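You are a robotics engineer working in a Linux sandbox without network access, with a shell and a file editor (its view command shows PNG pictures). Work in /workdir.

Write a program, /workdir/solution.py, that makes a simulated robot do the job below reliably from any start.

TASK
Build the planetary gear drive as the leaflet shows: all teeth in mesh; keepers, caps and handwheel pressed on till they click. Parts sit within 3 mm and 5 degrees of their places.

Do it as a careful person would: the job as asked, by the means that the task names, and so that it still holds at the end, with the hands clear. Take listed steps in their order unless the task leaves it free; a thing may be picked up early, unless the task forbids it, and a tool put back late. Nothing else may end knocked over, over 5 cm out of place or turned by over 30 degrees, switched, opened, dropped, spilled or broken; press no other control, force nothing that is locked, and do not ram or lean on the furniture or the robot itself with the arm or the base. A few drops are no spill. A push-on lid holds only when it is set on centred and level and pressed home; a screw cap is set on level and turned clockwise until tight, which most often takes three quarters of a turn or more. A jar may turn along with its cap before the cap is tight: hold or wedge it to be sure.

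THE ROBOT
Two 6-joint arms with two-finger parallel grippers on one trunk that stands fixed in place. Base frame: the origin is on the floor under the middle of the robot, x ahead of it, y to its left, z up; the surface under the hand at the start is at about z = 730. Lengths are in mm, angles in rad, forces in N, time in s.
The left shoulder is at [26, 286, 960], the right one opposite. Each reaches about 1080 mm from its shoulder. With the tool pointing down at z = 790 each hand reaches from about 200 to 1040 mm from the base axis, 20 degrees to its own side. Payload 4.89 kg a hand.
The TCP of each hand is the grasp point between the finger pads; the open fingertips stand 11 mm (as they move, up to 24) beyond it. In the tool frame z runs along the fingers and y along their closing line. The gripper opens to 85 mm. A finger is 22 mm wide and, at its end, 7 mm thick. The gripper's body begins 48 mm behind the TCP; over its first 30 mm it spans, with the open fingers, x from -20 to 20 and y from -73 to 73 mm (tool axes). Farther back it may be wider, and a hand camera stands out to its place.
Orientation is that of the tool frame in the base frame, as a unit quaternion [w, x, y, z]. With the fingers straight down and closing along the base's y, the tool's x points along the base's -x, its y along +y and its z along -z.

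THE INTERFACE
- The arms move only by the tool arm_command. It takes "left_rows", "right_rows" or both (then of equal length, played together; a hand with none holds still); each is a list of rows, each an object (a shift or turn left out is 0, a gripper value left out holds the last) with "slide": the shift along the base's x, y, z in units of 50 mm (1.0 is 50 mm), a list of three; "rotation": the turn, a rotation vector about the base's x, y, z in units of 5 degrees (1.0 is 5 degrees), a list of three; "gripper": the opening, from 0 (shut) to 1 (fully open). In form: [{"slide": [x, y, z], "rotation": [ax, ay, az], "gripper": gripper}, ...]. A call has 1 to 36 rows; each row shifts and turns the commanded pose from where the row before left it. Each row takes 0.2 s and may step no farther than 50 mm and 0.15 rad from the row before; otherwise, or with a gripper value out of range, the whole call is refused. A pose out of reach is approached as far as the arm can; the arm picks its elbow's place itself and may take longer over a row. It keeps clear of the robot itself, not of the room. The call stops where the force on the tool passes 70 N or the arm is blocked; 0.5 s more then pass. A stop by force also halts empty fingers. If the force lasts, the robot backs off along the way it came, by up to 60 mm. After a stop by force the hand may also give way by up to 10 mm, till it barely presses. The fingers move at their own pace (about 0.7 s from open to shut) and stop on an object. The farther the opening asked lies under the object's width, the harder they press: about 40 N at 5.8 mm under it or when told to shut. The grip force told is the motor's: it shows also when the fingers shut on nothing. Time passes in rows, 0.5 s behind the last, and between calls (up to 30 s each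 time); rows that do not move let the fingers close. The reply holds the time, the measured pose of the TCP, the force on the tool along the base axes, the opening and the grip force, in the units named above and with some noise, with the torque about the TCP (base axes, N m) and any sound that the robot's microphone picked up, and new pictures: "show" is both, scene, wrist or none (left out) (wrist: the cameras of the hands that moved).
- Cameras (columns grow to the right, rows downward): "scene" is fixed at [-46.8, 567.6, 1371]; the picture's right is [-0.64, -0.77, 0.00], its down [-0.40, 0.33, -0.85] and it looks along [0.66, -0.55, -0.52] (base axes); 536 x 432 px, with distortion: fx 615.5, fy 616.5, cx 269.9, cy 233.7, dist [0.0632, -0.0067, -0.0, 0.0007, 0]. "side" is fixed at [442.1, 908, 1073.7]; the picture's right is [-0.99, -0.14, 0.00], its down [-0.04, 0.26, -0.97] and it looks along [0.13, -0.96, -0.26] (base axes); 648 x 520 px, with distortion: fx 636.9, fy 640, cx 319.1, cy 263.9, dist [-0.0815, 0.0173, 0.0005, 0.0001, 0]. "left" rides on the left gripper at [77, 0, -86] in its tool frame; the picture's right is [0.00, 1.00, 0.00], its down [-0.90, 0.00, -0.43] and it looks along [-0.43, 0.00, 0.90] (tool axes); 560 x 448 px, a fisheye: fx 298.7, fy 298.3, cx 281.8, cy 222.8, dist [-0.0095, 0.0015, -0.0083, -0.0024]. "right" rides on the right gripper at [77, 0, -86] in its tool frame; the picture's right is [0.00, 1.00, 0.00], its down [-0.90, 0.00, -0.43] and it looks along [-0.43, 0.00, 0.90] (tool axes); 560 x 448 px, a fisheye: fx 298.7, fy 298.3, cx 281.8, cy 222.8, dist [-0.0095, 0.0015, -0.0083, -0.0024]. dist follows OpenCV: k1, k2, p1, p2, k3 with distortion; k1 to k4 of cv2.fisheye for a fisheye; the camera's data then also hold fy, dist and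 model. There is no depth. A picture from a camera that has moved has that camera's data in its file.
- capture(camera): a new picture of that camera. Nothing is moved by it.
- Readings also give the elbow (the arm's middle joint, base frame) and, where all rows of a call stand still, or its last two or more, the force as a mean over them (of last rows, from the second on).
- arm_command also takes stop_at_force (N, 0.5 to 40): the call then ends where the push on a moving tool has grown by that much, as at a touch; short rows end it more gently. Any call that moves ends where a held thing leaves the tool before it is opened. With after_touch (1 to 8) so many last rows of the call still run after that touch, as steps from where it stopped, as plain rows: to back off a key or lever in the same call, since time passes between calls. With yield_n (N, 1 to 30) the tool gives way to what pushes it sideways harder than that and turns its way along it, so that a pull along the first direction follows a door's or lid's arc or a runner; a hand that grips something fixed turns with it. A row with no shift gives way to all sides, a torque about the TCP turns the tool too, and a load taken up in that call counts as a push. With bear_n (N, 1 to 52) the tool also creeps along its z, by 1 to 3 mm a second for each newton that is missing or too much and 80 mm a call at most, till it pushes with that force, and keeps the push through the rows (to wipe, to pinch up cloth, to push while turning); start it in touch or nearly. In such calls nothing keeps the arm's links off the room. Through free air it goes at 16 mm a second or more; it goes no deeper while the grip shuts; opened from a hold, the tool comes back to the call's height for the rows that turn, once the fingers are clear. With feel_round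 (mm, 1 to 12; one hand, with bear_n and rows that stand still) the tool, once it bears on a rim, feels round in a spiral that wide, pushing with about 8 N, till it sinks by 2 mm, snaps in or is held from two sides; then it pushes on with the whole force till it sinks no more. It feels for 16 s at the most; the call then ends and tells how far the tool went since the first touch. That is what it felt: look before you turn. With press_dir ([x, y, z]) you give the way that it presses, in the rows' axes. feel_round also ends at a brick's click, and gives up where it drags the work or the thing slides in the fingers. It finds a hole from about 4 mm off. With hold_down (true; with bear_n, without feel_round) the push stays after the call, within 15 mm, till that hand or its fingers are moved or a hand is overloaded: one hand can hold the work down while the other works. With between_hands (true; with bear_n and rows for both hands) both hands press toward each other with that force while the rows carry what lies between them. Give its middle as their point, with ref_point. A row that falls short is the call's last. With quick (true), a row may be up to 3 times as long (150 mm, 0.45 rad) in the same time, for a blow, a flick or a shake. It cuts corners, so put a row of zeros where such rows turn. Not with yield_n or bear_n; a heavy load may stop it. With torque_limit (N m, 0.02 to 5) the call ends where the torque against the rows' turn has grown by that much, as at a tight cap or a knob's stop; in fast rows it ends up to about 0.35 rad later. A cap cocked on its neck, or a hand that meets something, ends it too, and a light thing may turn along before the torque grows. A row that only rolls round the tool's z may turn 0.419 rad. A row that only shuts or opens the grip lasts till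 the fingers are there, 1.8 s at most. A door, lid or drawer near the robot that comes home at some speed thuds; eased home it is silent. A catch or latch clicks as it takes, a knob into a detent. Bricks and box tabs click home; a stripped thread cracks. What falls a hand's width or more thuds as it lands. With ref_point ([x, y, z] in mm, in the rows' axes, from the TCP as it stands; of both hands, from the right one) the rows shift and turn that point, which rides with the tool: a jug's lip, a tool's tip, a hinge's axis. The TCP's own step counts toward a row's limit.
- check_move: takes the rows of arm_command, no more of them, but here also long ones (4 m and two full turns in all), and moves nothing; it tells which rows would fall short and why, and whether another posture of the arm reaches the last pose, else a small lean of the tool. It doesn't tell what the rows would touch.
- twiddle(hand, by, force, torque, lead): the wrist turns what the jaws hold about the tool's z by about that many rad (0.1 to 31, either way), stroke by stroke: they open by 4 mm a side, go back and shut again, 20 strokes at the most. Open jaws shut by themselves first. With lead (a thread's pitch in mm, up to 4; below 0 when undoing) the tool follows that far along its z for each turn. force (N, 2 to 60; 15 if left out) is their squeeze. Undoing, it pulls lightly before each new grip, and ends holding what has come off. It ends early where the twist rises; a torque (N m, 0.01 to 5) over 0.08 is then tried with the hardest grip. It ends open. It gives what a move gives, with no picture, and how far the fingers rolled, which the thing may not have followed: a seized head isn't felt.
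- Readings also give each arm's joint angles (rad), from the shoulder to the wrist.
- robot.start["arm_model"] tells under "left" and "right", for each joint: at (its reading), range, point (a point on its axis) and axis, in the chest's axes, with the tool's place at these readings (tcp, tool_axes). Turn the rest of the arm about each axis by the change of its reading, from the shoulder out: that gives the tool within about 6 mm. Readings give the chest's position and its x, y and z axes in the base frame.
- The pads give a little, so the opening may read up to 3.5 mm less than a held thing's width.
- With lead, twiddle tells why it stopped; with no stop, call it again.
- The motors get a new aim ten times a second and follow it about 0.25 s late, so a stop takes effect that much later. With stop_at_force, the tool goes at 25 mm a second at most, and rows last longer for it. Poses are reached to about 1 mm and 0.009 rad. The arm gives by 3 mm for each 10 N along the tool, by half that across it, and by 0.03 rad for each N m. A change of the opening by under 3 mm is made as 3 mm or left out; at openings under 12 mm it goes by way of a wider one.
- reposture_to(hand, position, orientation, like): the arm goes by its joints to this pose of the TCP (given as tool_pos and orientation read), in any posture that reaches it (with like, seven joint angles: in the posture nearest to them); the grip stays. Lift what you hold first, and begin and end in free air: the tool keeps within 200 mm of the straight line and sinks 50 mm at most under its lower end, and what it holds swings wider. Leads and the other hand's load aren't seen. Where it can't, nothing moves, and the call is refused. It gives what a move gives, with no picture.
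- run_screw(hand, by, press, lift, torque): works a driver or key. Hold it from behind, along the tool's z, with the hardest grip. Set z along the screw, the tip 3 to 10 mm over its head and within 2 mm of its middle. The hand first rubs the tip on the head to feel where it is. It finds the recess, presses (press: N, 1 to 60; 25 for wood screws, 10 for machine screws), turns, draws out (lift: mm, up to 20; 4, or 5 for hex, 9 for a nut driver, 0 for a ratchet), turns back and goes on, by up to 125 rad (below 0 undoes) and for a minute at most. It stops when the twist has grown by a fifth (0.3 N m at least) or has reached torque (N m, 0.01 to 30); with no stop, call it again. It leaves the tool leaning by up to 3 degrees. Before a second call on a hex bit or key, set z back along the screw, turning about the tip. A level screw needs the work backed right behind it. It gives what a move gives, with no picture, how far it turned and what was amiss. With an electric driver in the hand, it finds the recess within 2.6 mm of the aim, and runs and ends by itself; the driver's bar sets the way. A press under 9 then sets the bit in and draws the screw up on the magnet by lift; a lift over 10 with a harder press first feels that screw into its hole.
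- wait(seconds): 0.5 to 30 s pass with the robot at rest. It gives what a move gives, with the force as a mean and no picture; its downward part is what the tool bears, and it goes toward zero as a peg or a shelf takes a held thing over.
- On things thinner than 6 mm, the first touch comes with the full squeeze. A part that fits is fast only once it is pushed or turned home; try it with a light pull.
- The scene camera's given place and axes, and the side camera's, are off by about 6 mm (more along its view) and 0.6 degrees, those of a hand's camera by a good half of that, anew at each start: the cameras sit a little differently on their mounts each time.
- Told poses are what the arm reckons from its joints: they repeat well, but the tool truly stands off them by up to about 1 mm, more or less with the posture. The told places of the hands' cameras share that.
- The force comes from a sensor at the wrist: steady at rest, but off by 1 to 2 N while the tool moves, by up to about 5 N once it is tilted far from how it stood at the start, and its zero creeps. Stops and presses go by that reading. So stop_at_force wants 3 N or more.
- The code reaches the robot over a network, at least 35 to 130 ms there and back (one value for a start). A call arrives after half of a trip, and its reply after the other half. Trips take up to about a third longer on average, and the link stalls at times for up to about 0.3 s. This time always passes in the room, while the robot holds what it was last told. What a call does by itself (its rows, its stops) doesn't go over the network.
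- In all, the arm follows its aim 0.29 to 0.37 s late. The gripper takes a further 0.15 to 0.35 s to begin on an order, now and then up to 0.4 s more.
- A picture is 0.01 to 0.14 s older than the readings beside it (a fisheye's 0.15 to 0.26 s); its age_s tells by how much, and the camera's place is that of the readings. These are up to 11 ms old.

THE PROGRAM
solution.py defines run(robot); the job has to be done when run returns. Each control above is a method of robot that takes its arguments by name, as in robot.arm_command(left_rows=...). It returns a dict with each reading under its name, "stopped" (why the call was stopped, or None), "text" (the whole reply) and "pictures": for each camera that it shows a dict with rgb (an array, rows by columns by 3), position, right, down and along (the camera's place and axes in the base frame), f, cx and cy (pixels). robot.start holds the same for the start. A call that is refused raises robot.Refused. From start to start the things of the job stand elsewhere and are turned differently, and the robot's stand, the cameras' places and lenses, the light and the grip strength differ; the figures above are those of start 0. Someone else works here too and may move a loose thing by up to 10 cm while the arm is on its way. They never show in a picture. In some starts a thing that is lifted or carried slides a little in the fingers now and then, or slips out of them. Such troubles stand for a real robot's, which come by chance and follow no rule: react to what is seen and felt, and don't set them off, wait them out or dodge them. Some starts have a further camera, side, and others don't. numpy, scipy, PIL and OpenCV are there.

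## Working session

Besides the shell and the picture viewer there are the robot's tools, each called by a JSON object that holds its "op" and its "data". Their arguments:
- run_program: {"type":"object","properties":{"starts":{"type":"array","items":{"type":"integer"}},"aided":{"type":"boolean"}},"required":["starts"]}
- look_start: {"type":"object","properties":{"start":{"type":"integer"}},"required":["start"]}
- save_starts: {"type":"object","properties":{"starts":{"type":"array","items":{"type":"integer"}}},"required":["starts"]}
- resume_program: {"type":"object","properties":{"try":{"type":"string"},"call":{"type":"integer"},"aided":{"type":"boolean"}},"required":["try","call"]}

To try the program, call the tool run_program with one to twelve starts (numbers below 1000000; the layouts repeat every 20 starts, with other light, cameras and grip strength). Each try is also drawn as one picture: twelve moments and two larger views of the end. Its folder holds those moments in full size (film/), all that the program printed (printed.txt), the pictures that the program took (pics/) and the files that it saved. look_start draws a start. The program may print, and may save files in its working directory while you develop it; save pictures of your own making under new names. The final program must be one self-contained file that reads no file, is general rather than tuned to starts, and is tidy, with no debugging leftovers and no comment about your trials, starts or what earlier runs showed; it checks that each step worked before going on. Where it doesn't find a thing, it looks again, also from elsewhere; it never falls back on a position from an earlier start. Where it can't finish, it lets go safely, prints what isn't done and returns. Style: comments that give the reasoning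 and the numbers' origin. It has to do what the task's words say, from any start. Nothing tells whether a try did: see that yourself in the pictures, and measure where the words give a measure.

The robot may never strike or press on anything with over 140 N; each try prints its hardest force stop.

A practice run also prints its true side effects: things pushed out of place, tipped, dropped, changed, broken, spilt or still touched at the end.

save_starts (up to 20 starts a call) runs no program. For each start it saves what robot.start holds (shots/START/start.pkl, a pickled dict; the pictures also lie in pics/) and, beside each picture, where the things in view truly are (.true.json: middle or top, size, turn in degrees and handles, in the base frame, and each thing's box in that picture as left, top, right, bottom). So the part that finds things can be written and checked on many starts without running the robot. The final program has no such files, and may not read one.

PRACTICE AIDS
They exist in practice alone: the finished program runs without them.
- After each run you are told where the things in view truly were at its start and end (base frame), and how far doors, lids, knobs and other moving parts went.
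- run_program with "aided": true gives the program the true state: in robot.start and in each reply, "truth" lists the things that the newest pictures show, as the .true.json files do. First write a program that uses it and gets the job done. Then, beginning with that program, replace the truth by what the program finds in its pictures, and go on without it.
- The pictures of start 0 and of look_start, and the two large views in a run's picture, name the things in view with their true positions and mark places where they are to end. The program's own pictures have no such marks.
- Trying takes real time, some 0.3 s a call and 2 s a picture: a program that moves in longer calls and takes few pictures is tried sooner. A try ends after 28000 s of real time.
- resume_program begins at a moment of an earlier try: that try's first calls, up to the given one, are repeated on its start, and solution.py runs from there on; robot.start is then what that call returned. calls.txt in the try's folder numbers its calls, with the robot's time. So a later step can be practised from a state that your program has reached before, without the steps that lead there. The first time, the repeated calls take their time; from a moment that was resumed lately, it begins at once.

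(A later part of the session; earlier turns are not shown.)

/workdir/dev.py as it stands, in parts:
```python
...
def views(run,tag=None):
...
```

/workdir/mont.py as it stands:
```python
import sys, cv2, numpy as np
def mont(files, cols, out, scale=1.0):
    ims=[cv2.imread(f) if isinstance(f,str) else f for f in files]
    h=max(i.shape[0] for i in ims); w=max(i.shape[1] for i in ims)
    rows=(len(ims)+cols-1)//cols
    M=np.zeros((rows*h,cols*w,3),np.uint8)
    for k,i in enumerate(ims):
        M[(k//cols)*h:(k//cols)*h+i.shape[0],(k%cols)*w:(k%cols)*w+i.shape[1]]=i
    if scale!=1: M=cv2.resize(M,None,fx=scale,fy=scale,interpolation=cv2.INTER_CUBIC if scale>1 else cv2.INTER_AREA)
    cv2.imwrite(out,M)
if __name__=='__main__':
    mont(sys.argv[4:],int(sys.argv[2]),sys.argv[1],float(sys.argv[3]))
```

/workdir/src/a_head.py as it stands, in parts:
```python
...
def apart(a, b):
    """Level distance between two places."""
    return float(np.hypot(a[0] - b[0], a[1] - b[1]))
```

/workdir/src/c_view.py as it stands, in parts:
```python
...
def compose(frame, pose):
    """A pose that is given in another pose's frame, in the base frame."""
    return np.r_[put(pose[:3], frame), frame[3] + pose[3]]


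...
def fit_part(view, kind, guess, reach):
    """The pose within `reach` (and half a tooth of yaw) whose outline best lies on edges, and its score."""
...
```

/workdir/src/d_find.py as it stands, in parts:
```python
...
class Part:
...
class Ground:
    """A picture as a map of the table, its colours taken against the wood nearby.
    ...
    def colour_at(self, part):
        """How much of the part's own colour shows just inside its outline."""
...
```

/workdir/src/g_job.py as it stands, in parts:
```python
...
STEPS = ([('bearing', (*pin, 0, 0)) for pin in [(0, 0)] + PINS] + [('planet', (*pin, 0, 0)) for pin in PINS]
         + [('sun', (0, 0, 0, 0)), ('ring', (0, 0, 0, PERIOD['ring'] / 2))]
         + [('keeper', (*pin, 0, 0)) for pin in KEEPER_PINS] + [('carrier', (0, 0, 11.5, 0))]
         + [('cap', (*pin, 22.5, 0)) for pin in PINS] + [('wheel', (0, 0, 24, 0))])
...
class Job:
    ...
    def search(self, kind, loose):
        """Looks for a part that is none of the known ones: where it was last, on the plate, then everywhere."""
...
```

```bash
cd /workdir && sed -n '/STEP 0 /,/STEP 1 /p' runs/037_start133/trace.txt | cut -c1-170; cat src/c_view.py | sed -n 100,234p
```

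```text
# STEP 0 after call 62
63 t127 r n6  pos[ 597.1  -298.9   868.88] yaw0 F[0.4, 0.3, -0.1] M[-0.02, 0.08, -0.01] w85.1 g0 
64 t128 r n1  pos[ 597.2  -298.7   868.98] yaw0 F[0.3, 0.2, -0.1] M[0.0, 0.04, -0.02] w85.1 g0 
   view 26
# grip bearing 1 [ 520.35 -298.75  756.7     0.  ] merit 5.0
65 t131 r n4  pos[ 520.3  -298.7   805.68] yaw0 F[0.1, -0.3, 0.0] M[0.06, 0.01, -0.01] w33.9 g0 
66 t132 r n1  pos[ 520.3  -298.7   805.58] yaw0 F[0.1, -0.4, 0.0] M[0.07, 0.02, -0.01] w33.9 g0 
   view 27
# hover bearing [ 520.35 -298.75  730.      0.  ] near-over [-0.55  0.    0.    0.  ] 0.61
67 t133 r n1  pos[ 520.3  -298.7   805.68] yaw0 F[0.3, -0.3, 0.0] M[0.07, 0.05, -0.01] w33.9 g0 
68 t137 r n14 {'stop_at_force': 6} pos[ 520.   -299.2   755.78] yaw0 F[0.3, -0.1, 0.4] M[0.03, 0.03, 0.0] w33.9 g0 
69 t138 r n1  pos[ 520.1  -299.1   755.68] yaw0 F[0.1, -0.2, 0.2] M[0.04, 0.02, 0.01] w22.1 g28 
70 t139 r n1  pos[ 520.1  -299.1   755.68] yaw0 F[0.2, -0.1, 0.2] M[0.04, 0.04, 0.01] w22.1 g28 
   view 28
# gripped 22.1 held [ -0.01   0.27 -24.38   0.01] moved [0.4  0.46 0.   0.  ] 0.51
71 t141 r n2  pos[ 519.8  -298.8   805.88] yaw0 F[0.0, -0.2, -0.4] M[0.05, 0.02, 0.0] w22.1 g28 
72 t144 r n12  pos[625.2   10.   805.48] yaw0 F[-0.1, 0.1, -0.1] M[0.01, -0.01, -0.01] w36.7 g0 
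73 t145 r n3  pos[625.1    9.9  805.48] yaw0 F[-0.3, 0.1, -0.3] M[0.0, -0.03, -0.01] w36.7 g0 
74 t147 r n1  pos[625.1    9.9  805.48] yaw-0 F[-0.2, -0.2, -0.1] M[0.04, -0.02, 0.0] w12.9 g0 
# FAKE DROP bearing 6 9
# TROUBLE fake drop
75 t148 r n1  pos[625.1    9.9  805.48] yaw-0 F[-0.1, 0.0, -0.2] M[0.02, -0.01, 0.0] w12.9 g0 
   view 29
76 t149 r n2  pos[625.2   10.4  806.58] yaw-0 F[0.2, 0.2, -0.5] M[-0.01, 0.03, -0.01] w12.9 g0 
77 t151 r n2  pos[625.2   10.2  828.48] yaw-0 F[-0.1, -0.1, -0.7] M[0.03, 0.0, -0.01] w84.8 g0 
78 t152 r n1  pos[625.2   10.2  828.48] yaw0 F[0.1, 0.0, -0.7] M[0.01, 0.03, -0.01] w84.8 g0 
   view 30
# after bearing [0.1 1.4 0.  0. ] 0.15 0.19
79 t154 r n5  pos[630.2  -84.4  914.08] yaw0 F[-0.1, 0.2, -0.7] M[-0.01, -0.01, -0.02] w84.8 g0 
80 t155 r n1  pos[630.2  -84.3  913.98] yaw0 F[-0.2, 0.5, -0.7] M[-0.06, -0.02, -0.01] w84.8 g0 
   view 31
# blobs [552.89 -84.5 ] [([606.0, -43.0], 1.0)]
81 t158 r n4  pos[657.3  -42.2  820.38] yaw0 F[-0.2, -0.3, -0.3] M[0.04, -0.02, -0.01] w84.8 g0 
82 t159 r n1  pos[657.3  -42.4  820.58] yaw0 F[-0.1, -0.2, -0.3] M[0.04, -0.02, 0.0] w84.8 g0 
   view 32
83 t160 r n4  pos[656.7   72.1  820.28] yaw0 F[-0.1, -0.4, -0.3] M[0.08, -0.02, -0.01] w84.8 g0 
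84 t161 r n1  pos[656.8   71.8  820.38] yaw0 F[-0.1, -0.4, -0.4] M[0.09, -0.03, -0.01] w84.8 g0 
   view 33
85 t163 r n5  pos[551.4  -43.1  820.18] yaw0 F[0.1, -0.1, -0.4] M[0.03, 0.02, -0.02] w84.8 g0 
86 t164 r n1  pos[551.4  -42.8  820.18] yaw0 F[0.1, 0.0, -0.3] M[0.03, 0.02, -0.02] w84.8 g0 
   view 34
87 t166 r n5  pos[ 657.5  -157.    820.08] yaw0 F[0.0, -0.2, -0.6] M[0.04, 0.02, -0.01] w84.8 g0 
88 t167 r n1  pos[ 657.4  -156.7   820.18] yaw0 F[-0.3, -0.2, -0.4] M[0.05, -0.03, -0.01] w84.8 g0 
   view 35
# stray bearing [604.67 -44.29 743.52] axis [ 0.05  0.   -1.  ] [0.66 0.42]
# stray grip [604.67 -44.29 764.27] [60.7  0.  -1.5] 22 6.0 cost 1.37 room 2.07
89 t174 r n10  pos[605.3  -44.2  837.48] yaw0 F[0.3, -0.4, -0.4] M[0.08, 0.04, 0.0] w34.4 g0 
90 t175 r n3  pos[604.6  -44.8  795.08] yaw61 F[0.0, -0.3, -0.2] M[0.06, 0.01, 0.01] w34.4 g0 
91 t178 r n12 {'stop_at_force': 6} pos[605.1  -44.5  763.78] yaw61 F[-0.1, -0.3, -0.1] M[0.07, -0.01, 0.01] w34.4 g0 
92 t180 r n1  pos[605.1  -44.6  763.78] yaw61 F[-0.1, -0.3, -0.3] M[0.07, -0.01, 0.01] w22.1 g28 
93 t180 r n1  pos[605.1  -44.6  763.78] yaw61 F[-0.2, 0.0, -0.2] M[0.03, -0.01, 0.0] w22.1 g28 
   view 36
# spot [ 520. -180.  730.] 36.8
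94 t183 r n5  pos[604.7  -44.8  836.58] yaw61 F[0.3, -0.4, -0.6] M[0.07, 0.05, -0.01] w22.1 g28 
95 t184 r n5  pos[ 520.2  -180.    836.48] yaw61 F[0.4, -0.1, -0.4] M[0.04, 0.06, -0.01] w22.1 g28 
96 t189 r n18 {'stop_at_force': 6} pos[ 520.4  -179.8   771.78] yaw90 F[0.4, -0.3, -0.4] M[0.07, 0.07, -0.01] w22.1 g28 
97 t192 r n16 {'stop_at_force': 4} pos[ 520.7  -179.8   755.88] yaw90 F[0.3, 0.4, 0.6] M[-0.03, 0.03, 0.0] w22.1 g28 stopped in row 14 (right hand): the force on the tool
# set down [ 520.06 -180.16  735.14] [0.3 0.4 0.6]
98 t193 r n1  pos[ 520.7  -179.8   755.88] yaw90 F[0.2, 0.4, 0.1] M[-0.02, 0.05, 0.0] w30.5 g0 
99 t195 r n4  pos[ 520.3  -179.2   813.58] yaw90 F[0.0, 0.1, -0.5] M[0.02, 0.02, -0.01] w30.8 g0 
100 t198 r n14  pos[ 556.8  -180.4   913.68] yaw90 F[-0.1, -0.4, -0.3] M[0.07, -0.01, -0.02] w85.1 g0 
101 t199 r n1  pos[ 556.8  -180.5   913.68] yaw0 F[0.0, -0.5, -0.3] M[0.08, 0.01, -0.02] w85.1 g0 
   view 37
# blobs [ 480.06 -180.16] [([520.0, -182.0], 1.0), ([628.0, -80.0], 0.26)]
102 t202 r n4  pos[ 569.8  -183.    819.58] yaw0 F[0.1, -0.4, -0.1] M[0.08, 0.02, 0.01] w85.1 g0 
103 t203 r n1  pos[ 569.9  -183.    819.68] yaw0 F[0.3, -0.3, -0.1] M[0.05, 0.05, 0.01] w85.1 g0 
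   view 38
104 t205 r n4  pos[569.6  -68.   819.68] yaw0 F[-0.2, -0.4, -0.5] M[0.06, 0.0, 0.0] w85.1 g0 
105 t206 r n1  pos[569.7  -68.2  820.18] yaw0 F[0.0, -0.6, -0.6] M[0.1, 0.02, -0.01] w85.1 g0 
   view 39
106 t208 r n5  pos[ 463.5  -182.4   819.38] yaw0 F[0.1, 0.2, 0.0] M[0.0, 0.02, 0.01] w85.1 g0 
107 t209 r n1  pos[ 463.6  -182.2   819.38] yaw0 F[0.3, 0.1, 0.0] M[0.01, 0.05, 0.02] w85.1 g0 
   view 40
108 t210 r n5  pos[ 570.4  -296.8   820.08] yaw0 F[0.1, 0.0, -0.3] M[0.0, 0.03, 0.0] w85.1 g0 
109 t211 r n1  pos[ 570.3  -296.6   820.08] yaw0 F[0.1, 0.1, -0.2] M[0.0, 0.03, 0.0] w85.1 g0 
   view 41
# stray bearing [ 520.92 -180.52  735.2 ] axis [-0.04  0.05  1.  ] [0.64 0.44]
110 t217 r n5  pos[ 597.6  -181.    868.38] yaw0 F[-0.2, -0.5, -0.2] M[0.09, -0.05, -0.01] w85.1 g0 
111 t218 r n1  pos[ 597.6  -181.2   868.48] yaw0 F[-0.2, -0.5, 0.0] M[0.09, -0.03, 0.0] w85.1 g0 
   view 42
# grip bearing 1 [ 520.66 -180.66  756.7     0.  ] merit 5.0
112 t221 r n4  pos[ 520.8  -180.9   805.18] yaw0 F[0.0, 0.1, -0.4] M[-0.01, 0.02, 0.01] w33.9 g0 
113 t222 r n1  pos[ 520.8  -180.9   805.18] yaw0 F[0.1, -0.1, -0.4] M[0.01, 0.03, 0.02] w33.9 g0 
   view 43
# hover bearing [ 520.66 -180.66  730.      0.  ] near-over [-0.48  0.38  0.    0.  ] 0.61
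114 t223 r n1  pos[ 520.8  -180.9   805.18] yaw0 F[-0.1, 0.0, -0.4] M[0.0, 0.01, 0.01] w33.9 g0 
115 t227 r n14 {'stop_at_force': 6} pos[ 521.   -180.9   756.88] yaw0 F[0.1, -0.3, 0.3] M[0.07, 0.02, 0.02] w33.9 g0 
116 t229 r n1  pos[ 521.   -180.9   756.88] yaw0 F[0.1, -0.2, 0.3] M[0.06, 0.02, 0.0] w22.1 g25 
117 t230 r n1  pos[ 521.   -180.9   756.88] yaw0 F[0.0, -0.1, 0.2] M[0.04, 0.02, 0.0] w22.1 g25 
   view 44
# gripped 22.1 held [ -0.5    0.31 -25.5    0.  ] moved [ 0.42 -0.18  0.    0.  ] 0.52
118 t232 r n3  pos[ 520.3  -181.    807.48] yaw0 F[0.1, 0.1, -0.5] M[0.01, 0.02, 0.0] w22.1 g25 
# grip bearing 1 [625.16   9.91 764.7   -0.  ] merit 5.0
119 t234 r n7  pos[625.1    9.   807.58] yaw0 F[0.2, -0.1, -0.4] M[0.03, 0.02, -0.02] w22.1 g25 
120 t235 r n1  pos[625.1    9.1  807.38] yaw-0 F[0.2, 0.0, -0.3] M[0.02, 0.03, -0.03] w22.1 g26 
   view 45
# held [0.18 0.   0.   0.  ] 0.54 0.54 22.1
121 t236 r n2  pos[626.1    9.6  799.48] yaw-0 F[0.0, 0.2, -0.3] M[-0.01, 0.01, 0.01] w22.1 g25 
# aim [625.72   9.95 763.73  -0.  ] reading-aim [ 0.38 -0.35 35.76] plate change [0.07 0.35 0.22 0.  ]
122 t242 r n32 {'stop_at_force': 8} pos[625.8   10.1  764.58] yaw-0 F[0.4, -0.1, 1.0] M[0.05, 0.04, -0.01] w22.1 g25 stopped in row 26 (right hand): the force on the tool
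# seat gap 0.86 [ 0.4 -0.1  1. ]
# seated bearing [0.08 0.15 0.86]
123 t244 r n1  pos[625.8   10.1  764.58] yaw-0 F[0.1, -0.2, 0.1] M[0.04, 0.03, 0.0] w28.8 g0 
124 t245 r n3  pos[626.    10.   813.98] yaw-0 F[0.4, 0.6, -0.3] M[-0.08, 0.08, -0.01] w28.8 g0 
125 t246 r n1  pos[625.9   10.   813.78] yaw-0 F[0.1, 0.4, -0.2] M[-0.04, 0.04, -0.01] w28.8 g0 
   view 46
# after bearing [-0.12  0.24  0.    0.  ] 0.66 1.0
# STEP 1 after call 125
def edges_at(view, points, along, blur, soft):
    """For each point, from 0 to 1: is there an edge, running along the given way?"""
    uv = view.project(points)
    t = view.project(points + 0.1 * along) - uv
    t /= np.linalg.norm(t, axis=-1, keepdims=True) + 1e-12
    j = cv2.remap(view.tensor(blur), (2 * uv + 0.5).astype(np.float32), None, cv2.INTER_LINEAR)
    lengthwise = j[..., 0] * t[..., 0] ** 2 + 2 * j[..., 1] * t[..., 0] * t[..., 1] + j[..., 2] * t[..., 1] ** 2
    crosswise = j[..., 0] + j[..., 2] - lengthwise
    edge = np.maximum(np.sqrt(np.maximum(crosswise, 0)) - np.sqrt(np.maximum(lengthwise, 0)), 0)
    return edge / (edge + soft)     # saturates, so that a few glints can't outweigh a whole outline


def edge_support(view, outline, poses, blur, soft):
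    """The same for each point of an outline, in each of several poses."""
    c, s = np.cos(poses[:, 3:]), np.sin(poses[:, 3:])
    x, y, z, nx, ny = outline.T
    points = np.stack([poses[:, :1] + c * x - s * y, poses[:, 1:2] + s * x + c * y, poses[:, 2:3] + z], -1)
    along = np.stack([-s * nx - c * ny, c * nx - s * ny, np.zeros(points.shape[:2])], -1)
    return edges_at(view, points, along, blur, soft)


def visible_edges(view, kind, pose):
    foot = FOOT[kind]
    sight = relative(pose, np.r_[view.at, 0])[:3] - foot[:, :3]
    sight = sight[:, :2] / np.linalg.norm(sight, axis=1, keepdims=True)
    outward = foot[:, :2] / np.linalg.norm(foot[:, :2], axis=1, keepdims=True)
    edges = np.vstack([OUTLINE[kind], foot[((sight * foot[:, 3:]).sum(1) > 0) & ((sight * outward).sum(1) > 0.2)]])
    return edges[view.shows(put(edges[:, :3], pose))]


def fit_part(view, kind, guess, reach):
    """The pose within `reach` (and half a tooth of yaw) whose outline best lies on edges, and its score."""
    pose = np.array(guess, float)
    outline = visible_edges(view, kind, pose)
    if len(outline) < 0.25 * len(OUTLINE[kind]):
        return pose, 0.0
    radius = np.hypot(outline[:, 0], outline[:, 1]).max()
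    swing = min(PERIOD.get(kind, 0) / 2, 15 * DEG) if reach else 0
    pixel = np.linalg.norm(pose[:3] - view.at) / view.focal[0]

    def best(points, step, shifts, turns, blur, soft):
        g = np.arange(-shifts, shifts + 1) * step
        grid = np.array([(a, b, 0, 0) for a in g for b in g])
        batches = [pose + grid + [0, 0, 0, k * step / radius] for k in range(-turns, turns + 1)]
        scores = [edge_support(view, points, batch, blur, soft).mean(1) for batch in batches]
        return np.vstack(batches)[np.argmax(np.concatenate(scores))]

    step = max(1.5 * pixel, 0.7)
    sparse = outline[np.random.default_rng(0).permutation(len(outline))[:130]]
    pose = best(sparse, step, int(np.ceil(reach / step)), int(np.ceil(swing * radius / step)), 1.0, 8)
    for fine in (step / 2, step / 3, step / 4, 0.1, 0.05):
        pose = best(outline, fine, 1, int(swing > 0), 0.7, 20)
    return pose, float(edge_support(view, outline, pose[None], 0.7, 8).mean())


def tint(rgb):
    """Red and blue against green, in logarithms, so that shade drops out; and the brightness."""
    log = np.log(rgb + 8)
    return np.stack([log[..., 0] - log[..., 1], log[..., 2] - log[..., 1], log.mean(-1)], -1)


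def ramp(value, zero, one):
    return np.clip((value - zero) / (one - zero), 0, 1).astype(np.float32)


def mean_under(values, stencil):
    """The mean of a map's values under the stencil, wherever it is laid."""
    return cv2.filter2D(values, -1, (stencil / stencil.sum()).astype(np.float32))


def plate_edges(view, plate, reach):
    """The plate's outline in a picture: model points, where each is seen, and its normal there."""
    model = PLATE_EDGE[:, :3].copy()
    normals = np.c_[PLATE_EDGE[:, 3:], np.zeros(len(model))] @ turn(plate[3]).T
    # On a side that faces the camera, the outline is the plate's foot.
    model[((view.at - put(model, plate)) * normals).sum(1) > 0, 2] = -PLATE_THICK
    points = put(model, plate)
    uv = view.project(points)
    t = view.project(points + 0.1 * np.cross([0, 0, 1], normals)) - uv
    n = np.c_[t[:, 1], -t[:, 0]] / (np.linalg.norm(t, axis=1, keepdims=True) + 1e-12)
    n *= np.sign(((view.project(points + 0.1 * normals) - uv) * n).sum(1))[:, None]
    rgb = cv2.GaussianBlur(view.rgb.astype(np.float32), (0, 0), 0.7)

    def across(middles, offsets):
        return cv2.remap(rgb, np.float32(middles[:, None] + offsets[:, None] * n[:, None]), None, cv2.INTER_CUBIC)

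    # Red shows the step from plate to wood best, also where the plate glares.
    offsets = np.arange(-reach - 1, reach + 1.01, 0.25)
    profile = across(uv, offsets)[..., 0]
    rise = profile[:, 8:] - profile[:, :-8]
    k = rise[:, 1:-1].argmax(1) + 1
    before, peak, after = (rise[np.arange(len(k)), k + d] for d in (-1, 0, 1))
    offset = offsets[4:-4][k] + 0.25 * np.clip((before - after) / (2 * (before - 2 * peak + after) - 1e-6), -1, 1)
    seen = uv + offset[:, None] * n
    # The step has to go from the plate's grey to wood: that leaves out shadows and the parts that hide the edge.
    inside, outside = np.moveaxis(tint(np.maximum(across(seen, np.array([-2.5, 2.5])), 0))[..., :2], 1, 0)
    good = (peak > 15) & view.shows(points) & ((outside - inside) @ [1, -1] > 0.15)
    if good.any():
        good &= np.linalg.norm(inside - np.median(inside[good], axis=0), axis=1) < 0.15
    return model[good], seen[good], n[good]


def edge_errors(view, plate, edges):
    model, seen, normal = edges
    return ((view.project(put(model, plate)) - seen) * normal).sum(1)


def find_plate(view):
    """The plate's rough pose: a grey rectangle of its size with wood all round. None if there is none."""
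    step = 4.0
    top = TABLE + PLATE_THICK
    points, rgb, shown = view.from_above(view.at + [150, 0, 0], 520, top, step)
    usual = np.median(rgb[shown & (np.linalg.norm(points - view.at, axis=-1) < 1.4 * (view.at[2] - top))], axis=0)
    warmth = (rgb[..., 0] - rgb[..., 2]) / max(usual[0] - usual[2], 20)
    wood = np.float32(np.where(shown, ramp(warmth, 0.3, 0.6), 0.5))
    grey = np.float32(np.where(shown, ramp(np.abs(warmth), 0.6, 0.3) * ramp(rgb[..., 0] / usual[0], 0.9, 0.6), 0.5))
    g = np.arange(-36, 37) * step
    grid = np.stack(np.broadcast_arrays(g[:, None], g[None, :]), -1)
    found = (0, None)
    for yaw in np.arange(-90, 90, 3) * DEG:
        outside = (np.abs(grid @ turn(yaw)[:2, :2]) - PLATE_HALF).max(-1)
        inner, frame = (outside < 0) & (outside > -40), (outside > 0) & (outside < 20)
        score = mean_under(grey, inner) + mean_under(wood, frame) - 1
        k = np.unravel_index(score.argmax(), score.shape)
        if score[k] > found[0]:
            found = (score[k], np.r_[points[k], yaw])
    return found[1] if found[0] > 0.55 else None


def lettering(views, plate):
    """How much white print shows where the label is on a plate of this pose."""
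    patch = put(LABEL + np.mgrid[-7:8, -18:19, :1].reshape(3, -1).T, plate)
    return np.median([np.std(view.colours(patch)[:, 1]) for view in views if view.shows(patch).all()] or [0])
```

```bash
cd /workdir && cat src/b_kit.py src/d_find.py; cat dev.py
```

```text
# ---------------------------------------------------------------------------------------------
# The kit. Its sizes are those of the parts in calibrated close-up pictures.
# An outline is an array of edge points: x, y, z and the level normal nx, ny, in the part's frame.
# ---------------------------------------------------------------------------------------------

def arc(radius, z, count, centre=(0, 0), start=0.0, sweep=2 * PI):
    a = start + sweep * (np.arange(count) + 0.5) / count
    return np.c_[centre[0] + radius * np.cos(a), centre[1] + radius * np.sin(a),
                 np.full(count, float(z)), np.cos(a), np.sin(a)]


def line(a, b, z, count):
    """Points from a to b; the normal points to the right of that way."""
    a, b = np.array(a, float), np.array(b, float)
    t = (np.arange(count)[:, None] + 0.5) / count
    normal = np.array([b[1] - a[1], a[0] - b[0]]) / np.linalg.norm(b - a)
    return np.c_[a + t * (b - a), np.full(count, float(z)), np.tile(normal, (count, 1))]


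def ribbed(radius, z):
    """The handwheel's rim: 24 ribs, 0.9 mm deep."""
    a = 2 * PI * (np.arange(120) + 0.5) / 120
    r = radius + 0.45 * np.cos(24 * a)
    normal = a + np.arctan(24 * 0.45 * np.sin(24 * a) / r)
    return np.c_[r * np.cos(a), r * np.sin(a), np.full(120, float(z)), np.cos(normal), np.sin(normal)]


def around(count, *pieces):
    """The pieces and their mirror images, repeated all round."""
    half = np.vstack(pieces)
    both = np.vstack([half, half * [1, -1, 1, 1, -1]])
    turns = [turn(2 * PI * k / count)[:2, :2].T for k in range(count)]
    return np.vstack([np.c_[both[:, :2] @ m, both[:, 2], both[:, 3:] @ m] for m in turns])


ORBIT = 40.5                    # from the plate's middle to the three tall pins
PINS = [ORBIT * heading(a * DEG)[:2] for a in (0, 120, -120)]
KEEPER_PINS = [(0, 83), (0, -83)]
OUTLINE = {
    'bearing': np.vstack([arc(9.1, 11, 48), arc(5.9, 11, 32), arc(10.8, 10.8, 24), arc(4.3, 11, 12)]),
    'planet': np.vstack([arc(11.4, 11.8, 60),
                         around(15, line((19.5, 1.7), (22.5, 1.4), 11.3, 2), line((22.5, 1.4), (24.7, 0.5), 11.3, 1),
                                arc(19, 12, 1, start=7 * DEG, sweep=5 * DEG))]),
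    'sun': np.vstack([arc(7.6, 34.6, 60),
                      around(12, line((15, 1.6), (18, 1.4), 11.3, 2), line((18, 1.4), (20.3, 0.5), 11.3, 1),
                             arc(14.3, 12.5, 1, start=9 * DEG, sweep=6 * DEG))]),
    'ring': np.vstack([arc(74.8, 11.8, 168),
                       around(42, line((61, 0.5), (66, 2.2), 11.5, 2), arc(66.7, 12, 1, start=3 * DEG, sweep=DEG))]),
    'keeper': arc(13.1, 19.8, 64),
    'carrier': np.vstack([arc(8.8, 11, 30),
                          around(3, line((13.5, 7.5), (34, 7.5), 11, 10),
                                 arc(14.4, 11, 3, start=35 * DEG, sweep=25 * DEG),
                                 arc(9.2, 11, 9, (ORBIT, 0), sweep=120 * DEG), arc(4.4, 11, 7, (ORBIT, 0), sweep=PI))]),
    'cap': arc(7.8, 11.7, 48),
    'wheel': ribbed(21.2, 15.6),
}
# Lower edges, which show only on the camera's side. With them a slanted view can't mistake one rim for another.
FOOT = {
    'bearing': arc(10.9, 0.3, 40),
    'planet': around(15, line((22.5, 1.4), (19.5, 1.7), 0.7, 2), line((24.7, 0.5), (22.5, 1.4), 0.7, 2)),
    'sun': np.vstack([arc(7.8, 13, 40),
                      around(12, line((18, 1.4), (15, 1.6), 0.7, 2), line((20.3, 0.5), (18, 1.4), 0.7, 2))]),
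    'ring': arc(75, 0.2, 168),
    'keeper': arc(13.1, 13, 64),
    'carrier': around(3, line((34, 7.5), (13.5, 7.5), 0.3, 10)),
    'cap': arc(8, 0.2, 48),
    'wheel': ribbed(21.4, 0.3),
}
PERIOD = {'planet': 2 * PI / 15, 'sun': 2 * PI / 12, 'ring': 2 * PI / 42, 'carrier': 2 * PI / 3, 'wheel': 2 * PI / 24}
HEIGHT = {'bearing': 11, 'planet': 12, 'sun': 35, 'ring': 12, 'keeper': 21, 'carrier': 11, 'cap': 13, 'wheel': 16}
RADIUS = {'bearing': 11, 'planet': 25, 'sun': 20.6, 'ring': 75, 'keeper': 13, 'carrier': 49.7, 'cap': 8, 'wheel': 21.6}
# The least edge score that counts as the part. It is higher where other grey things come close.
LEAST_EDGES = {'bearing': 0.38, 'planet': 0.35, 'sun': 0.3, 'ring': 0.3,
               'keeper': 0.6, 'carrier': 0.52, 'cap': 0.35, 'wheel': 0.35}
GREY = ('bearing', 'keeper', 'carrier')     # like the plate
TABLE = 730.0                   # the task's figure; each hand refines it by a touch
PLATE_HALF = np.array([80.0, 100.0])
PLATE_THICK = 8.0
PLATE_EDGE = np.vstack([line((80, -68), (80, 68), 0, 68), line((-80, 68), (-80, -68), 0, 68),
                        line((48, 100), (-48, 100), 0, 48), line((-48, -100), (48, -100), 0, 48)])
LABEL = np.array([-68.0, 75.0, 0.0])    # the white lettering, which tells the plate's two ends apart


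# ---------------------------------------------------------------------------------------------
# Finding loose parts
# ---------------------------------------------------------------------------------------------

def off_plate(points, plate):
    """How far points lie outside the plate's rectangle (below 0 inside)."""
    return (np.abs(((points - plate[:3]) @ turn(plate[3]))[..., :2]) - PLATE_HALF).max(-1)


def along_sight(view, point, z):
    """Where the line of sight through a point meets the height z."""
    return view.at + (point - view.at) * (z - view.at[2]) / (point[..., 2:] - view.at[2])


class Part:
    def __init__(self, kind, pose, quality=0.0):
        self.kind, self.pose, self.quality = kind, np.array(pose, float), quality

    def outline(self):
        return put(OUTLINE[self.kind][:, :3], self.pose)

    def outside(self, points):
        """How far points lie outside the part's footprint (below 0 inside)."""
        x, y = points[..., 0] - self.pose[0], points[..., 1] - self.pose[1]
        r = np.hypot(x, y)
        if self.kind == 'ring':
            return np.abs(r - 67.7) - 7.3
        if self.kind == 'carrier':
            a = wrap(np.arctan2(y, x) - self.pose[3], PERIOD['carrier'])
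            return np.minimum(r - 14.4, np.hypot(np.maximum(r * np.cos(a) - ORBIT, 0), r * np.sin(a)) - 9.2)
        return r - RADIUS[self.kind]


def distinct(parts):
    """One part for each place. The carrier's ends pass for bearings, so it goes first."""
    kept = []
    for part in sorted(parts, key=lambda p: (p.kind != 'carrier', -p.quality)):
        if not any(other.outside(part.pose) < 7
                   or (other.kind == part.kind and apart(other.pose, part.pose) < RADIUS[part.kind]) for other in kept):
            kept.append(part)
    return kept


def mottle(view, part):
    """How much the brightness varies over the middle of a part's top: a keeper's is plain, a bearing's is not."""
    points = put(np.vstack([arc(radius, HEIGHT[part.kind], 16)[:, :3] for radius in (2, 5, 7.5, 10)]), part.pose)
    light = tint(view.colours(points))[view.shows(points), 2]
    return float(np.subtract(*np.percentile(light, [85, 15]))) if len(light) else 0.0


class Ground:
    """A picture as a map of the table, its colours taken against the wood nearby.

    That takes out the lamp's glare, the shadows and the camera's colour cast.
    """
    STEP = 1.5

    def __init__(self, view, plate, span=0.9):
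        self.view, self.plate = view, plate
        height = view.at[2] - TABLE
        middle = view.at + 0.3 * height * np.r_[-view.tool_axes[:2, 0], 0]
        self.points, rgb, self.shown = view.from_above(middle, span * height, TABLE + 12, self.STEP)
        self.on_plate = off_plate(self.points, plate) < 5
        # Wood fills most of the view. Glare makes it up to 0.3 less warm, and white paper is 0.4 less so.
        warmth = tint(rgb) @ [1, -1, 0]
        woody = self.shown & ~self.on_plate
        woody &= warmth > np.percentile(warmth[woody], 70) - 0.33
        usual = np.median(rgb[woody], axis=0)
        # A window of 80 mm is wider than any part's face, so its median is wood.
        wood = cv2.medianBlur(np.where(woody[..., None], rgb, usual).astype(np.uint8), 53).astype(np.float32)
        red, blue, light = np.moveaxis(tint(cv2.GaussianBlur(rgb, (0, 0), 0.6)) - tint(wood), -1, 0)
        # Each ramp runs from the part's colour when glare washes it out to its colour in plain light.
        grey = ramp(blue - red, 0.12, 0.25) * ramp(red, -0.55, -0.35) * ramp(blue, 0.7, 0.5) * ramp(red, 0.15, 0.05)
        warm = ramp(-blue, 0.1, 0.3)
        # The plate is grey too, but plain: on it a bearing shows by the contrast of its rings.
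        contrast = cv2.morphologyEx(light, cv2.MORPH_TOPHAT, np.ones((9, 9)))
        busy = ramp(cv2.morphologyEx(contrast * grey, cv2.MORPH_CLOSE, np.ones((7, 7))), 0.1, 0.3)
        self.likeness = {
            'bearing': grey * np.where(self.on_plate, busy, 1),
            'keeper': grey * ramp(light, -0.1, 0.1),
            'carrier': grey * ramp(light, -0.7, -0.4),
            'planet': warm * ramp(red + 0.08 * blue, -0.02, 0.04),
            'sun': ramp(-blue, 0.25, 0.5) * ramp(red + 0.08 * blue, 0.04, -0.02),
            'ring': ramp(blue, 0.45, 0.7) * ramp(red, -0.3, -0.1),
            'cap': ramp(-red, 0.3, 0.5) * ramp(blue, -0.05, 0.1) * ramp(blue, 0.8, 0.55),
            'wheel': ramp(red, 0.25, 0.45) * ramp(blue, -0.1, 0.05),
        }
        self.wood = ramp(np.hypot(red, blue), 0.22, 0.14) * ramp(light, -1.3, -1.0)

    def unexplained(self, kind, known):
        """The map of a kind's colour; not a number where it is hidden, or where a known thing accounts for it."""
        like = np.where(self.shown, self.likeness[kind], np.nan)
        for part in known + [Part('pins', self.plate), Part('brackets', self.plate)]:
            if part.kind in SAME_COLOUR.get(kind, [kind]):
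                axes = turn(part.pose[3])
                eye = (self.view.at - part.pose[:3]) @ axes
                like[covers(part.kind, eye, (self.points - self.view.at) @ axes, 2.5) > 0.5] = np.nan
        return like

    def stencils(self, kind):
        """For each yaw worth trying: where the part's colour is, and the band round it where it isn't."""
        g = np.arange(-(RADIUS[kind] + 12) // self.STEP, (RADIUS[kind] + 12) // self.STEP + 1.5) * self.STEP
        g = g - g.mean()
        x, y = np.meshgrid(g, g, indexing='ij')
        r = np.hypot(x, y)
        if kind == 'carrier':
            for yaw in np.arange(0, 120, 8) * DEG:
                side = np.abs(r * np.sin(wrap(np.arctan2(y, x) - yaw, PERIOD[kind])))
                yield yaw, (side < 6) & (r > 10) & (r < 47), (side > 12) & (side < 22) & (r < 55)
        else:
            faces = {'bearing': (5, 10), 'planet': (13, 20), 'sun': (0, 15), 'ring': (66, 74)}
            hole, rim = faces.get(kind, (0, RADIUS[kind] - 1))
            band = (r > RADIUS[kind] + 3) & (r < RADIUS[kind] + 11)
            yield 0.0, (r >= hole) & (r < rim), band | ((r < hole - 11) & (r > hole - 21))

    def blobs(self, kind, like, least):
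        """Places where a map of the part's colour has a patch of its size, on the table or the plate."""
        shown = np.isfinite(like).astype(np.float32)
        like = np.nan_to_num(like)
        floor = np.where(self.shown, np.maximum(self.wood, self.on_plate), 0.5).astype(np.float32)
        score, yaws = np.zeros(like.shape), np.zeros(like.shape)
        for yaw, face, band in self.stencils(kind):
            seen = np.maximum(mean_under(shown, face), 0.6)
            # Prints on the leaflet have no wood round them.
            match = (mean_under(like, face) / seen - mean_under(like, band)) * ramp(mean_under(floor, band), 0.2, 0.45)
            yaws[match > score] = yaw
            score = np.maximum(score, match)
        found = []
        while score.max() > least and len(found) < 12:
            k = np.unravel_index(score.argmax(), score.shape)
            top = along_sight(self.view, self.points[k], TABLE + (12 if kind == 'sun' else HEIGHT[kind]))
            found.append((np.array([top[0], top[1], TABLE, yaws[k]]), float(score[k])))
            score[np.linalg.norm(self.points - self.points[k], axis=-1) < 1.5 * RADIUS[kind]] = 0
        return found

    def colour_at(self, part):
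        """How much of the part's own colour shows just inside its outline."""
        points = part.outline()
        points = np.vstack([points + shift for shift in ([2, 0, 0], [-2, 0, 0], [0, 2, 0], [0, -2, 0])])
        points = points[(part.outside(points) < -1) & self.view.shows(points)]
        flat = along_sight(self.view, points, TABLE + 12)
        k = np.clip(np.round((flat - self.points[0, 0])[:, :2] / self.STEP).astype(int), 0, len(self.points) - 1)
        return float(self.likeness[part.kind][tuple(k.T)].mean()) if len(k) else 0.0

    def parts(self):
        """The parts that stand on the table: patches of the right colour whose outline also lies on edges."""
        found = []
        for kind in OUTLINE:
            for guess, colour in self.blobs(kind, np.where(self.shown, self.likeness[kind], np.nan), 0.45):
                if off_plate(guess[:3], self.plate) < 5:
                    continue
                pose, edges = fit_part(self.view, kind, guess, 3)
                steep = (self.view.at[2] - TABLE) / np.linalg.norm(self.view.at - pose[:3])
                part = Part(kind, pose, colour * edges * steep)
                mistaken = kind == ('keeper' if mottle(self.view, part) > 0.3 else 'bearing')
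                # Grey is the commonest colour among things that don't belong to the kit, so it has to do better.
                if edges > LEAST_EDGES[kind] and part.quality > (0.36 if kind in GREY else 0.28) and not mistaken:
                    found.append(part)
        return distinct(found)


import glob,json,pickle,sys,time
for f in sorted(glob.glob('/workdir/src/*.py')): exec(compile(open(f).read(),f,'exec'))
def log(*a): pass
from mont import mont
from cam import load
np.set_printoptions(precision=2,suppress=True,linewidth=220)
def truth(s):
    seen={}
    for f in glob.glob(f'/workdir/shots/{s%20}/pics/*.true.json'):
        for t in json.load(open(f))['things']: seen[(t['name'],tuple(t['centre']))]=t
    N={'ball bearing':'bearing','planet gear':'planet','sun gear':'sun','ring gear':'ring','planet carrier':'carrier','pin cap':'cap','ribbed handwheel':'wheel','ring keeper':'keeper'}
    return [(N[t['name']],np.array(t['centre']),t['yaw']) for t in seen.values()]
def views(run,tag=None):
    out=[]
    with open(f'/workdir/runs/{run}/views.pkl','rb') as f:
        while True:
            try: d=pickle.load(f)
            except EOFError: break
            d['pic']['rgb']=cv2.imdecode(d['pic']['rgb'],1)
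            p=dict(d['pic'],position=np.array(d['pic']['position'])-[0,0,d['lift']])
            v=View(p,d['width'],d['mount']); v.info=d
            if tag is None or d['tag']==tag: out.append(v)
    return out
def crop(v,centre,half=45,k=4,parts=(),gamma=0.7):
    uv=v.project(np.array(centre[:3],float)); M=np.array([[k,0,(half-uv[0])*k],[0,k,(half-uv[1])*k]])
    im=cv2.warpAffine(v.rgb,M,(2*half*k,2*half*k),flags=cv2.INTER_CUBIC); im=(255*(im/255.)**gamma).astype(np.uint8)[:,:,::-1].copy()
    for p,col in zip(parts,((0,255,0),(0,0,255),(255,0,0))):
        o=put(visible_edges(v,p.kind,p.pose)[:,:3],p.pose)
        for q in v.project(o):
            cv2.circle(im,tuple(np.round(M@np.r_[q,1]).astype(int).tolist()),1,col,-1)
    cv2.putText(im,'%d %s'%(v.info['n'],v.info['tag']),(2,14),0,0.5,(255,255,0),1)
    return im
def tips(v,up=8): return v.tcp-[0,0,tip_reach(v.opening)-up]
```

```bash
cd /workdir && sed -n '/STEP 1 /,/STEP 9 /p' runs/037_start133/trace.txt | grep "^#" | grep -v "^# \(aim\|grip \|seat gap\|hover\|gripped\)" | cut -c1-150
```

```text
# STEP 1 after call 125
# FAKE DROP bearing 1 7
# TROUBLE fake drop
# after bearing [1.19 0.88 0.   0.  ] 0.12 0.32
# blobs [ 570.17 -193.8 ] [([610.0, -148.0], 1.0), ([628.0, -80.0], 0.28)]
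# stray bearing [ 610.01 -147.15  735.31] axis [-0.06  0.04  1.  ] [0.58 0.41]
# held [-0.22  0.08  0.    0.  ] 0.58 0.58 21.6
# seated bearing [0.25 0.53 1.43]
# after bearing [-0.19  0.48  0.    0.  ] 0.51 1.0
# STEP 2 after call 167
# FAKE DROP bearing 1 6
# TROUBLE fake drop
# after bearing [ 5.75 -0.26  0.    0.  ] 0.11 0.46
# blobs [ 574.26 -132.41] [([617.0, -135.0], 0.79), ([476.0, 32.0], 0.33), ([470.0, 51.0], 0.33), ([465.0, 67.0], 0.26)]
# stray bearing [ 615.52 -131.31  748.4 ] axis [ 0.08 -0.01 -1.  ] [0.46 0.43]
# stray grip [ 615.52 -131.31  767.6 ] [-10.58   0.    -4.47] 22 6.0 cost 0.59 room 28.96
# spot [ 620. -200.  730.] 38.62
# set down [ 619.94 -200.03  736.45] [0.2 0.4 0.5]
# blobs [ 579.94 -200.03] [([619.0, -201.0], 1.0), ([464.0, 16.0], 0.33), ([473.0, 38.0], 0.31), ([629.0, -81.0], 0.31)]
# stray bearing [ 619.74 -200.23  735.3 ] axis [-0.06  0.03  1.  ] [0.64 0.42]
# held [ 0.25 -0.01  0.   -0.  ] 0.54 0.54 22.1
# seated bearing [-0.05  0.43  1.37]
# after bearing [-0.14  0.37  0.    0.  ] 0.49 1.0
# STEP 3 after call 229
# FAKE DROP bearing 2 9
# TROUBLE fake drop
# after bearing [ 1.95 -1.08  0.    0.  ] 0.13 0.35
# blobs [ 433.97 -241.29] [([470.0, -241.0], 1.0)]
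# stray bearing [ 471.47 -241.27  736.37] axis [-0.03 -0.03  1.  ] [0.66 0.42]
# held [ 0.16 -0.1   0.    0.  ] 0.54 0.54 22.1
# seated bearing [ 0.58 -0.04  1.17]
# after bearing [-0.15  0.1   0.    0.  ] 0.5 1.0
# STEP 4 after call 270
# FAKE DROP planet 6 9
# TROUBLE fake drop
# after planet [-0.58  0.14  0.   -0.16] 0.2 0.0
# blobs [532.61  46.2 ] [([575.0, 49.0], 1.0)]
# stray planet [575.45  50.24 749.84] axis [-0.25  0.03  0.97] [0.57 0.5 ]
# stray grip [575.48  50.54 765.61] [ -4.45   0.   -14.76] 49.5 6.0 cost 0.63 room 17.44
# spot [440. 160. 730.] 36.52
# set down [439.82 160.09 738.24] [-0.6  0.2  0.6]
# blobs [399.82 160.09] [([439.0, 160.0], 0.77)]
# stray planet [439.59 159.57 735.82] axis [-0.02  0.03  1.  ] [0.77 0.47]
# held [ 0.38 -0.22  0.   -0.01] 0.45 0.44 49.6
# seated planet [ 0.28 -0.16 -0.5 ]
# after planet [ 0.67 -0.1   0.    0.  ] 0.56 0.7
# STEP 5 after call 334
# FAKE DROP planet 1 4
# TROUBLE fake drop
# after planet [-0.52 -0.    0.   -0.04] 0.2 0.0
# blobs [543.64 142.36] [([594.0, 103.0], 1.0)]
# stray planet [593.13 104.81 743.8 ] axis [-0.07 -0.02  1.  ] [0.8  0.49]
# stray grip [593.05 105.1  761.8 ] [15.94  0.   -4.  ] 49.5 6.0 cost 1.12 room 7.92
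# spot [440. 160. 730.] 36.7
# set down [439.94 159.99 735.53] [-0.5  0.  -0.2]
# blobs [399.94 159.99] [([439.0, 160.0], 0.79)]
# stray planet [440.7  160.68 735.53] axis [-0.02  0.01  1.  ] [0.77 0.46]
# held [0.14 0.22 0.   0.02] 0.44 0.44 49.6
# seated planet [0.01 0.29 0.1 ]
# after planet [0.57 0.1  0.   0.02] 0.58 0.74
# STEP 6 after call 396
# FAKE DROP planet 3 8
# TROUBLE fake drop
# after planet [-0.34 -0.13  0.   -0.12] 0.2 0.0
# blobs [501.97 135.67] [([544.0, 129.0], 1.0)]
# stray planet [544.63 126.76 739.76] axis [-0.04  0.15  0.99] [0.42 0.42]
# stray grip [544.92 126.84 755.66] [-74.56   0.    -9.09] 49.5 6.0 cost 0.72 room 13.34
# spot [520. 200. 730.] 38.45
# set down [520.12 199.97 737.29] [-0.1  0.   1.2]
# blobs [480.12 199.97] [([520.0, 199.0], 0.95)]
# stray planet [520.68 198.95 735.73] axis [-0.03  0.01  1.  ] [0.78 0.47]
# held [0.4  0.23 0.   0.02] 0.38 0.37 49.6
# seated planet [ 0.17  0.24 -0.27]
# after planet [0.62 0.62 0.   0.01] 0.56 0.71
# STEP 7 after call 458
# FAKE DROP sun 5 5
# TROUBLE fake drop
# after sun [5.91 1.74 0.   0.01] 0.28 0.75
# blobs [486.61  28.56] [([636.0, 9.0], 0.91)]
# stray sun [629.62   9.84 761.35] axis [0.21 0.07 0.97] [0.73 0.27]
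# stray grip [631.    10.28 787.  ] [14.64  0.   12.83] 15.5 6.0 cost 0.71 room 13.26
# spot [540. 200. 730.] 35.79
# set down [539.77 199.88 748.86] [0.  0.  1.2]
# blobs [499.77 199.88] [([539.0, 200.0], 0.99)]
# stray sun [539.78 199.81 746.78] axis [-0.01  0.01  1.  ] [0.65 0.28]
# held [-0.31  0.42  0.    0.01] 0.34 0.34 16.0
# seated sun [ 0.43 -0.29 -0.55]
# after sun [ 0.98 -0.1   0.    0.02] 0.44 0.78
# STEP 8 after call 520
# FAKE DROP ring 1 6
# TROUBLE fake drop
# after ring [-5.1  -1.83  0.   -0.06] 0.1 0.0
# blobs [644.27 179.79] [([681.0, 158.0], 0.91)]
# stray ring [677.02 158.22 740.76] axis [0.01 0.06 1.  ] [0.8  0.46]
# stray grip [611.25 172.93 760.15] [77.39  0.    3.66] 15.2 6.0 cost 0.81 room 47.99
# spot [620. 260. 730.] 38.25
# set down [620.21 259.66 735.93] [-0.5 -0.3  0.8]
# blobs [580.21 259.66] [([622.0, 261.0], 0.96)]
# stray ring [620.29 259.76 736.26] axis [0.01 0.   1.  ] [0.76 0.49]
# held [0.09 0.18 0.   0.  ] 0.6 0.6 15.1
# seated ring [ 1.04 -0.45 -1.34]
# after ring [ 1.58 -0.85  0.   -0.01] 0.69 0.91
# STEP 9 after call 582
```

```bash
cd /workdir && cat > t_under.py <<'E'
from dev import *
import re,os
for run in sorted(os.path.basename(r) for r in glob.glob('runs/02[59]_*')+glob.glob('runs/03[27]_*')):
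    if not os.path.exists(f'runs/{run}/views.pkl'): continue
    L=open(f'runs/{run}/trace.txt').read().split('\n')
    step=None; want=[]
    for i,l in enumerate(L):
        m=re.match(r'# STEP (\d+)',l)
        if m: step=int(m[1])
        if l.startswith('# after') and step in (4,5,6,7,11) and L[i-1].startswith('   view') and re.search(r'w8[45]\.',L[i-2]):
            want.append((step,int(L[i-1].split()[1])))
    if not want: continue
    V=views(run); out=[]
    for step,n in want:
        v=V[n]; kind,pose=STEPS[{4:1,5:2,6:3,7:0,11:7}[step]]
        goal=compose(v.info['plate'],np.array(pose,float))
        seen,edges=fit_part(v,kind,goal,4); col=Ground(v,v.info['plate']).colour_at(Part(kind,seen))
        out.append('%d:%s %.1f %.2f %.1f'%(n,kind[0],apart(seen,goal),edges,col))
    print(run,' | '.join(out))
E
python3 t_under.py
```

```text
025_start6 102:s 0.5 0.57 0.7
029_start100 108:b 5.1 0.28 0.4 | 129:b 0.4 0.46 0.8 | 150:b 0.4 0.50 1.0 | 171:b 5.0 0.21 0.0 | 255:s 1.1 0.55 0.8
029_start108 105:b 3.4 0.29 0.5 | 126:b 0.4 0.43 1.0 | 141:b 0.5 0.29 0.4 | 162:b 0.9 0.54 1.0 | 230:s 1.3 0.54 0.8
029_start115 106:b 1.0 0.47 1.0 | 127:b 0.9 0.47 1.0 | 142:b 0.3 0.39 0.8 | 163:b 1.0 0.65 1.0 | 248:s 1.0 0.55 0.8
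032_start110 108:b 0.1 0.49 1.0 | 123:b 0.6 0.38 0.7 | 144:b 0.6 0.53 1.0 | 165:b 0.3 0.68 1.0 | 240:s 1.2 0.55 0.8 | 252:s 1.1 0.58 0.8
032_start117 102:b 0.1 0.51 1.0 | 123:b 0.2 0.49 1.0 | 138:b 0.4 0.51 1.0 | 159:b 2.8 0.14 0.0 | 255:s 0.7 0.56 0.8 | 263:s 0.7 0.55 0.8 | 271:s 0.7 0.55 0.8 | 279:s 0.8 0.56 0.8 | 287:s 0.8 0.54 0.8 | 295:s 0.7 0.55 0.8 | 309:s 0.7 0.55 0.8 | 317:s 0.8 0.55 0.8
032_start118 108:b 0.4 0.57 1.0 | 123:b 0.7 0.43 1.0 | 146:b 0.3 0.39 0.8 | 151:b 0.4 0.54 1.0 | 244:s 0.5 0.57 0.7
037_start121 108:b 0.4 0.47 1.0 | 123:b 5.9 0.34 0.3 | 144:b 0.5 0.46 1.0 | 165:b 5.3 0.18 0.0 | 255:s 0.8 0.58 0.8
037_start124 102:b 0.5 0.49 1.0 | 117:b 4.6 0.29 0.3 | 138:b 0.4 0.50 1.0 | 159:b 3.0 0.16 0.0 | 233:s 0.4 0.56 0.8
037_start127 117:b 0.4 0.50 1.0 | 138:b 0.4 0.49 1.0 | 159:b 0.2 0.45 1.0 | 174:b 0.5 0.60 1.0 | 257:s 0.8 0.47 0.7
037_start133 102:b 0.4 0.51 1.0 | 123:b 0.3 0.49 1.0 | 144:b 0.3 0.46 1.0 | 165:b 5.8 0.12 0.0 | 257:s 1.2 0.53 0.7
```

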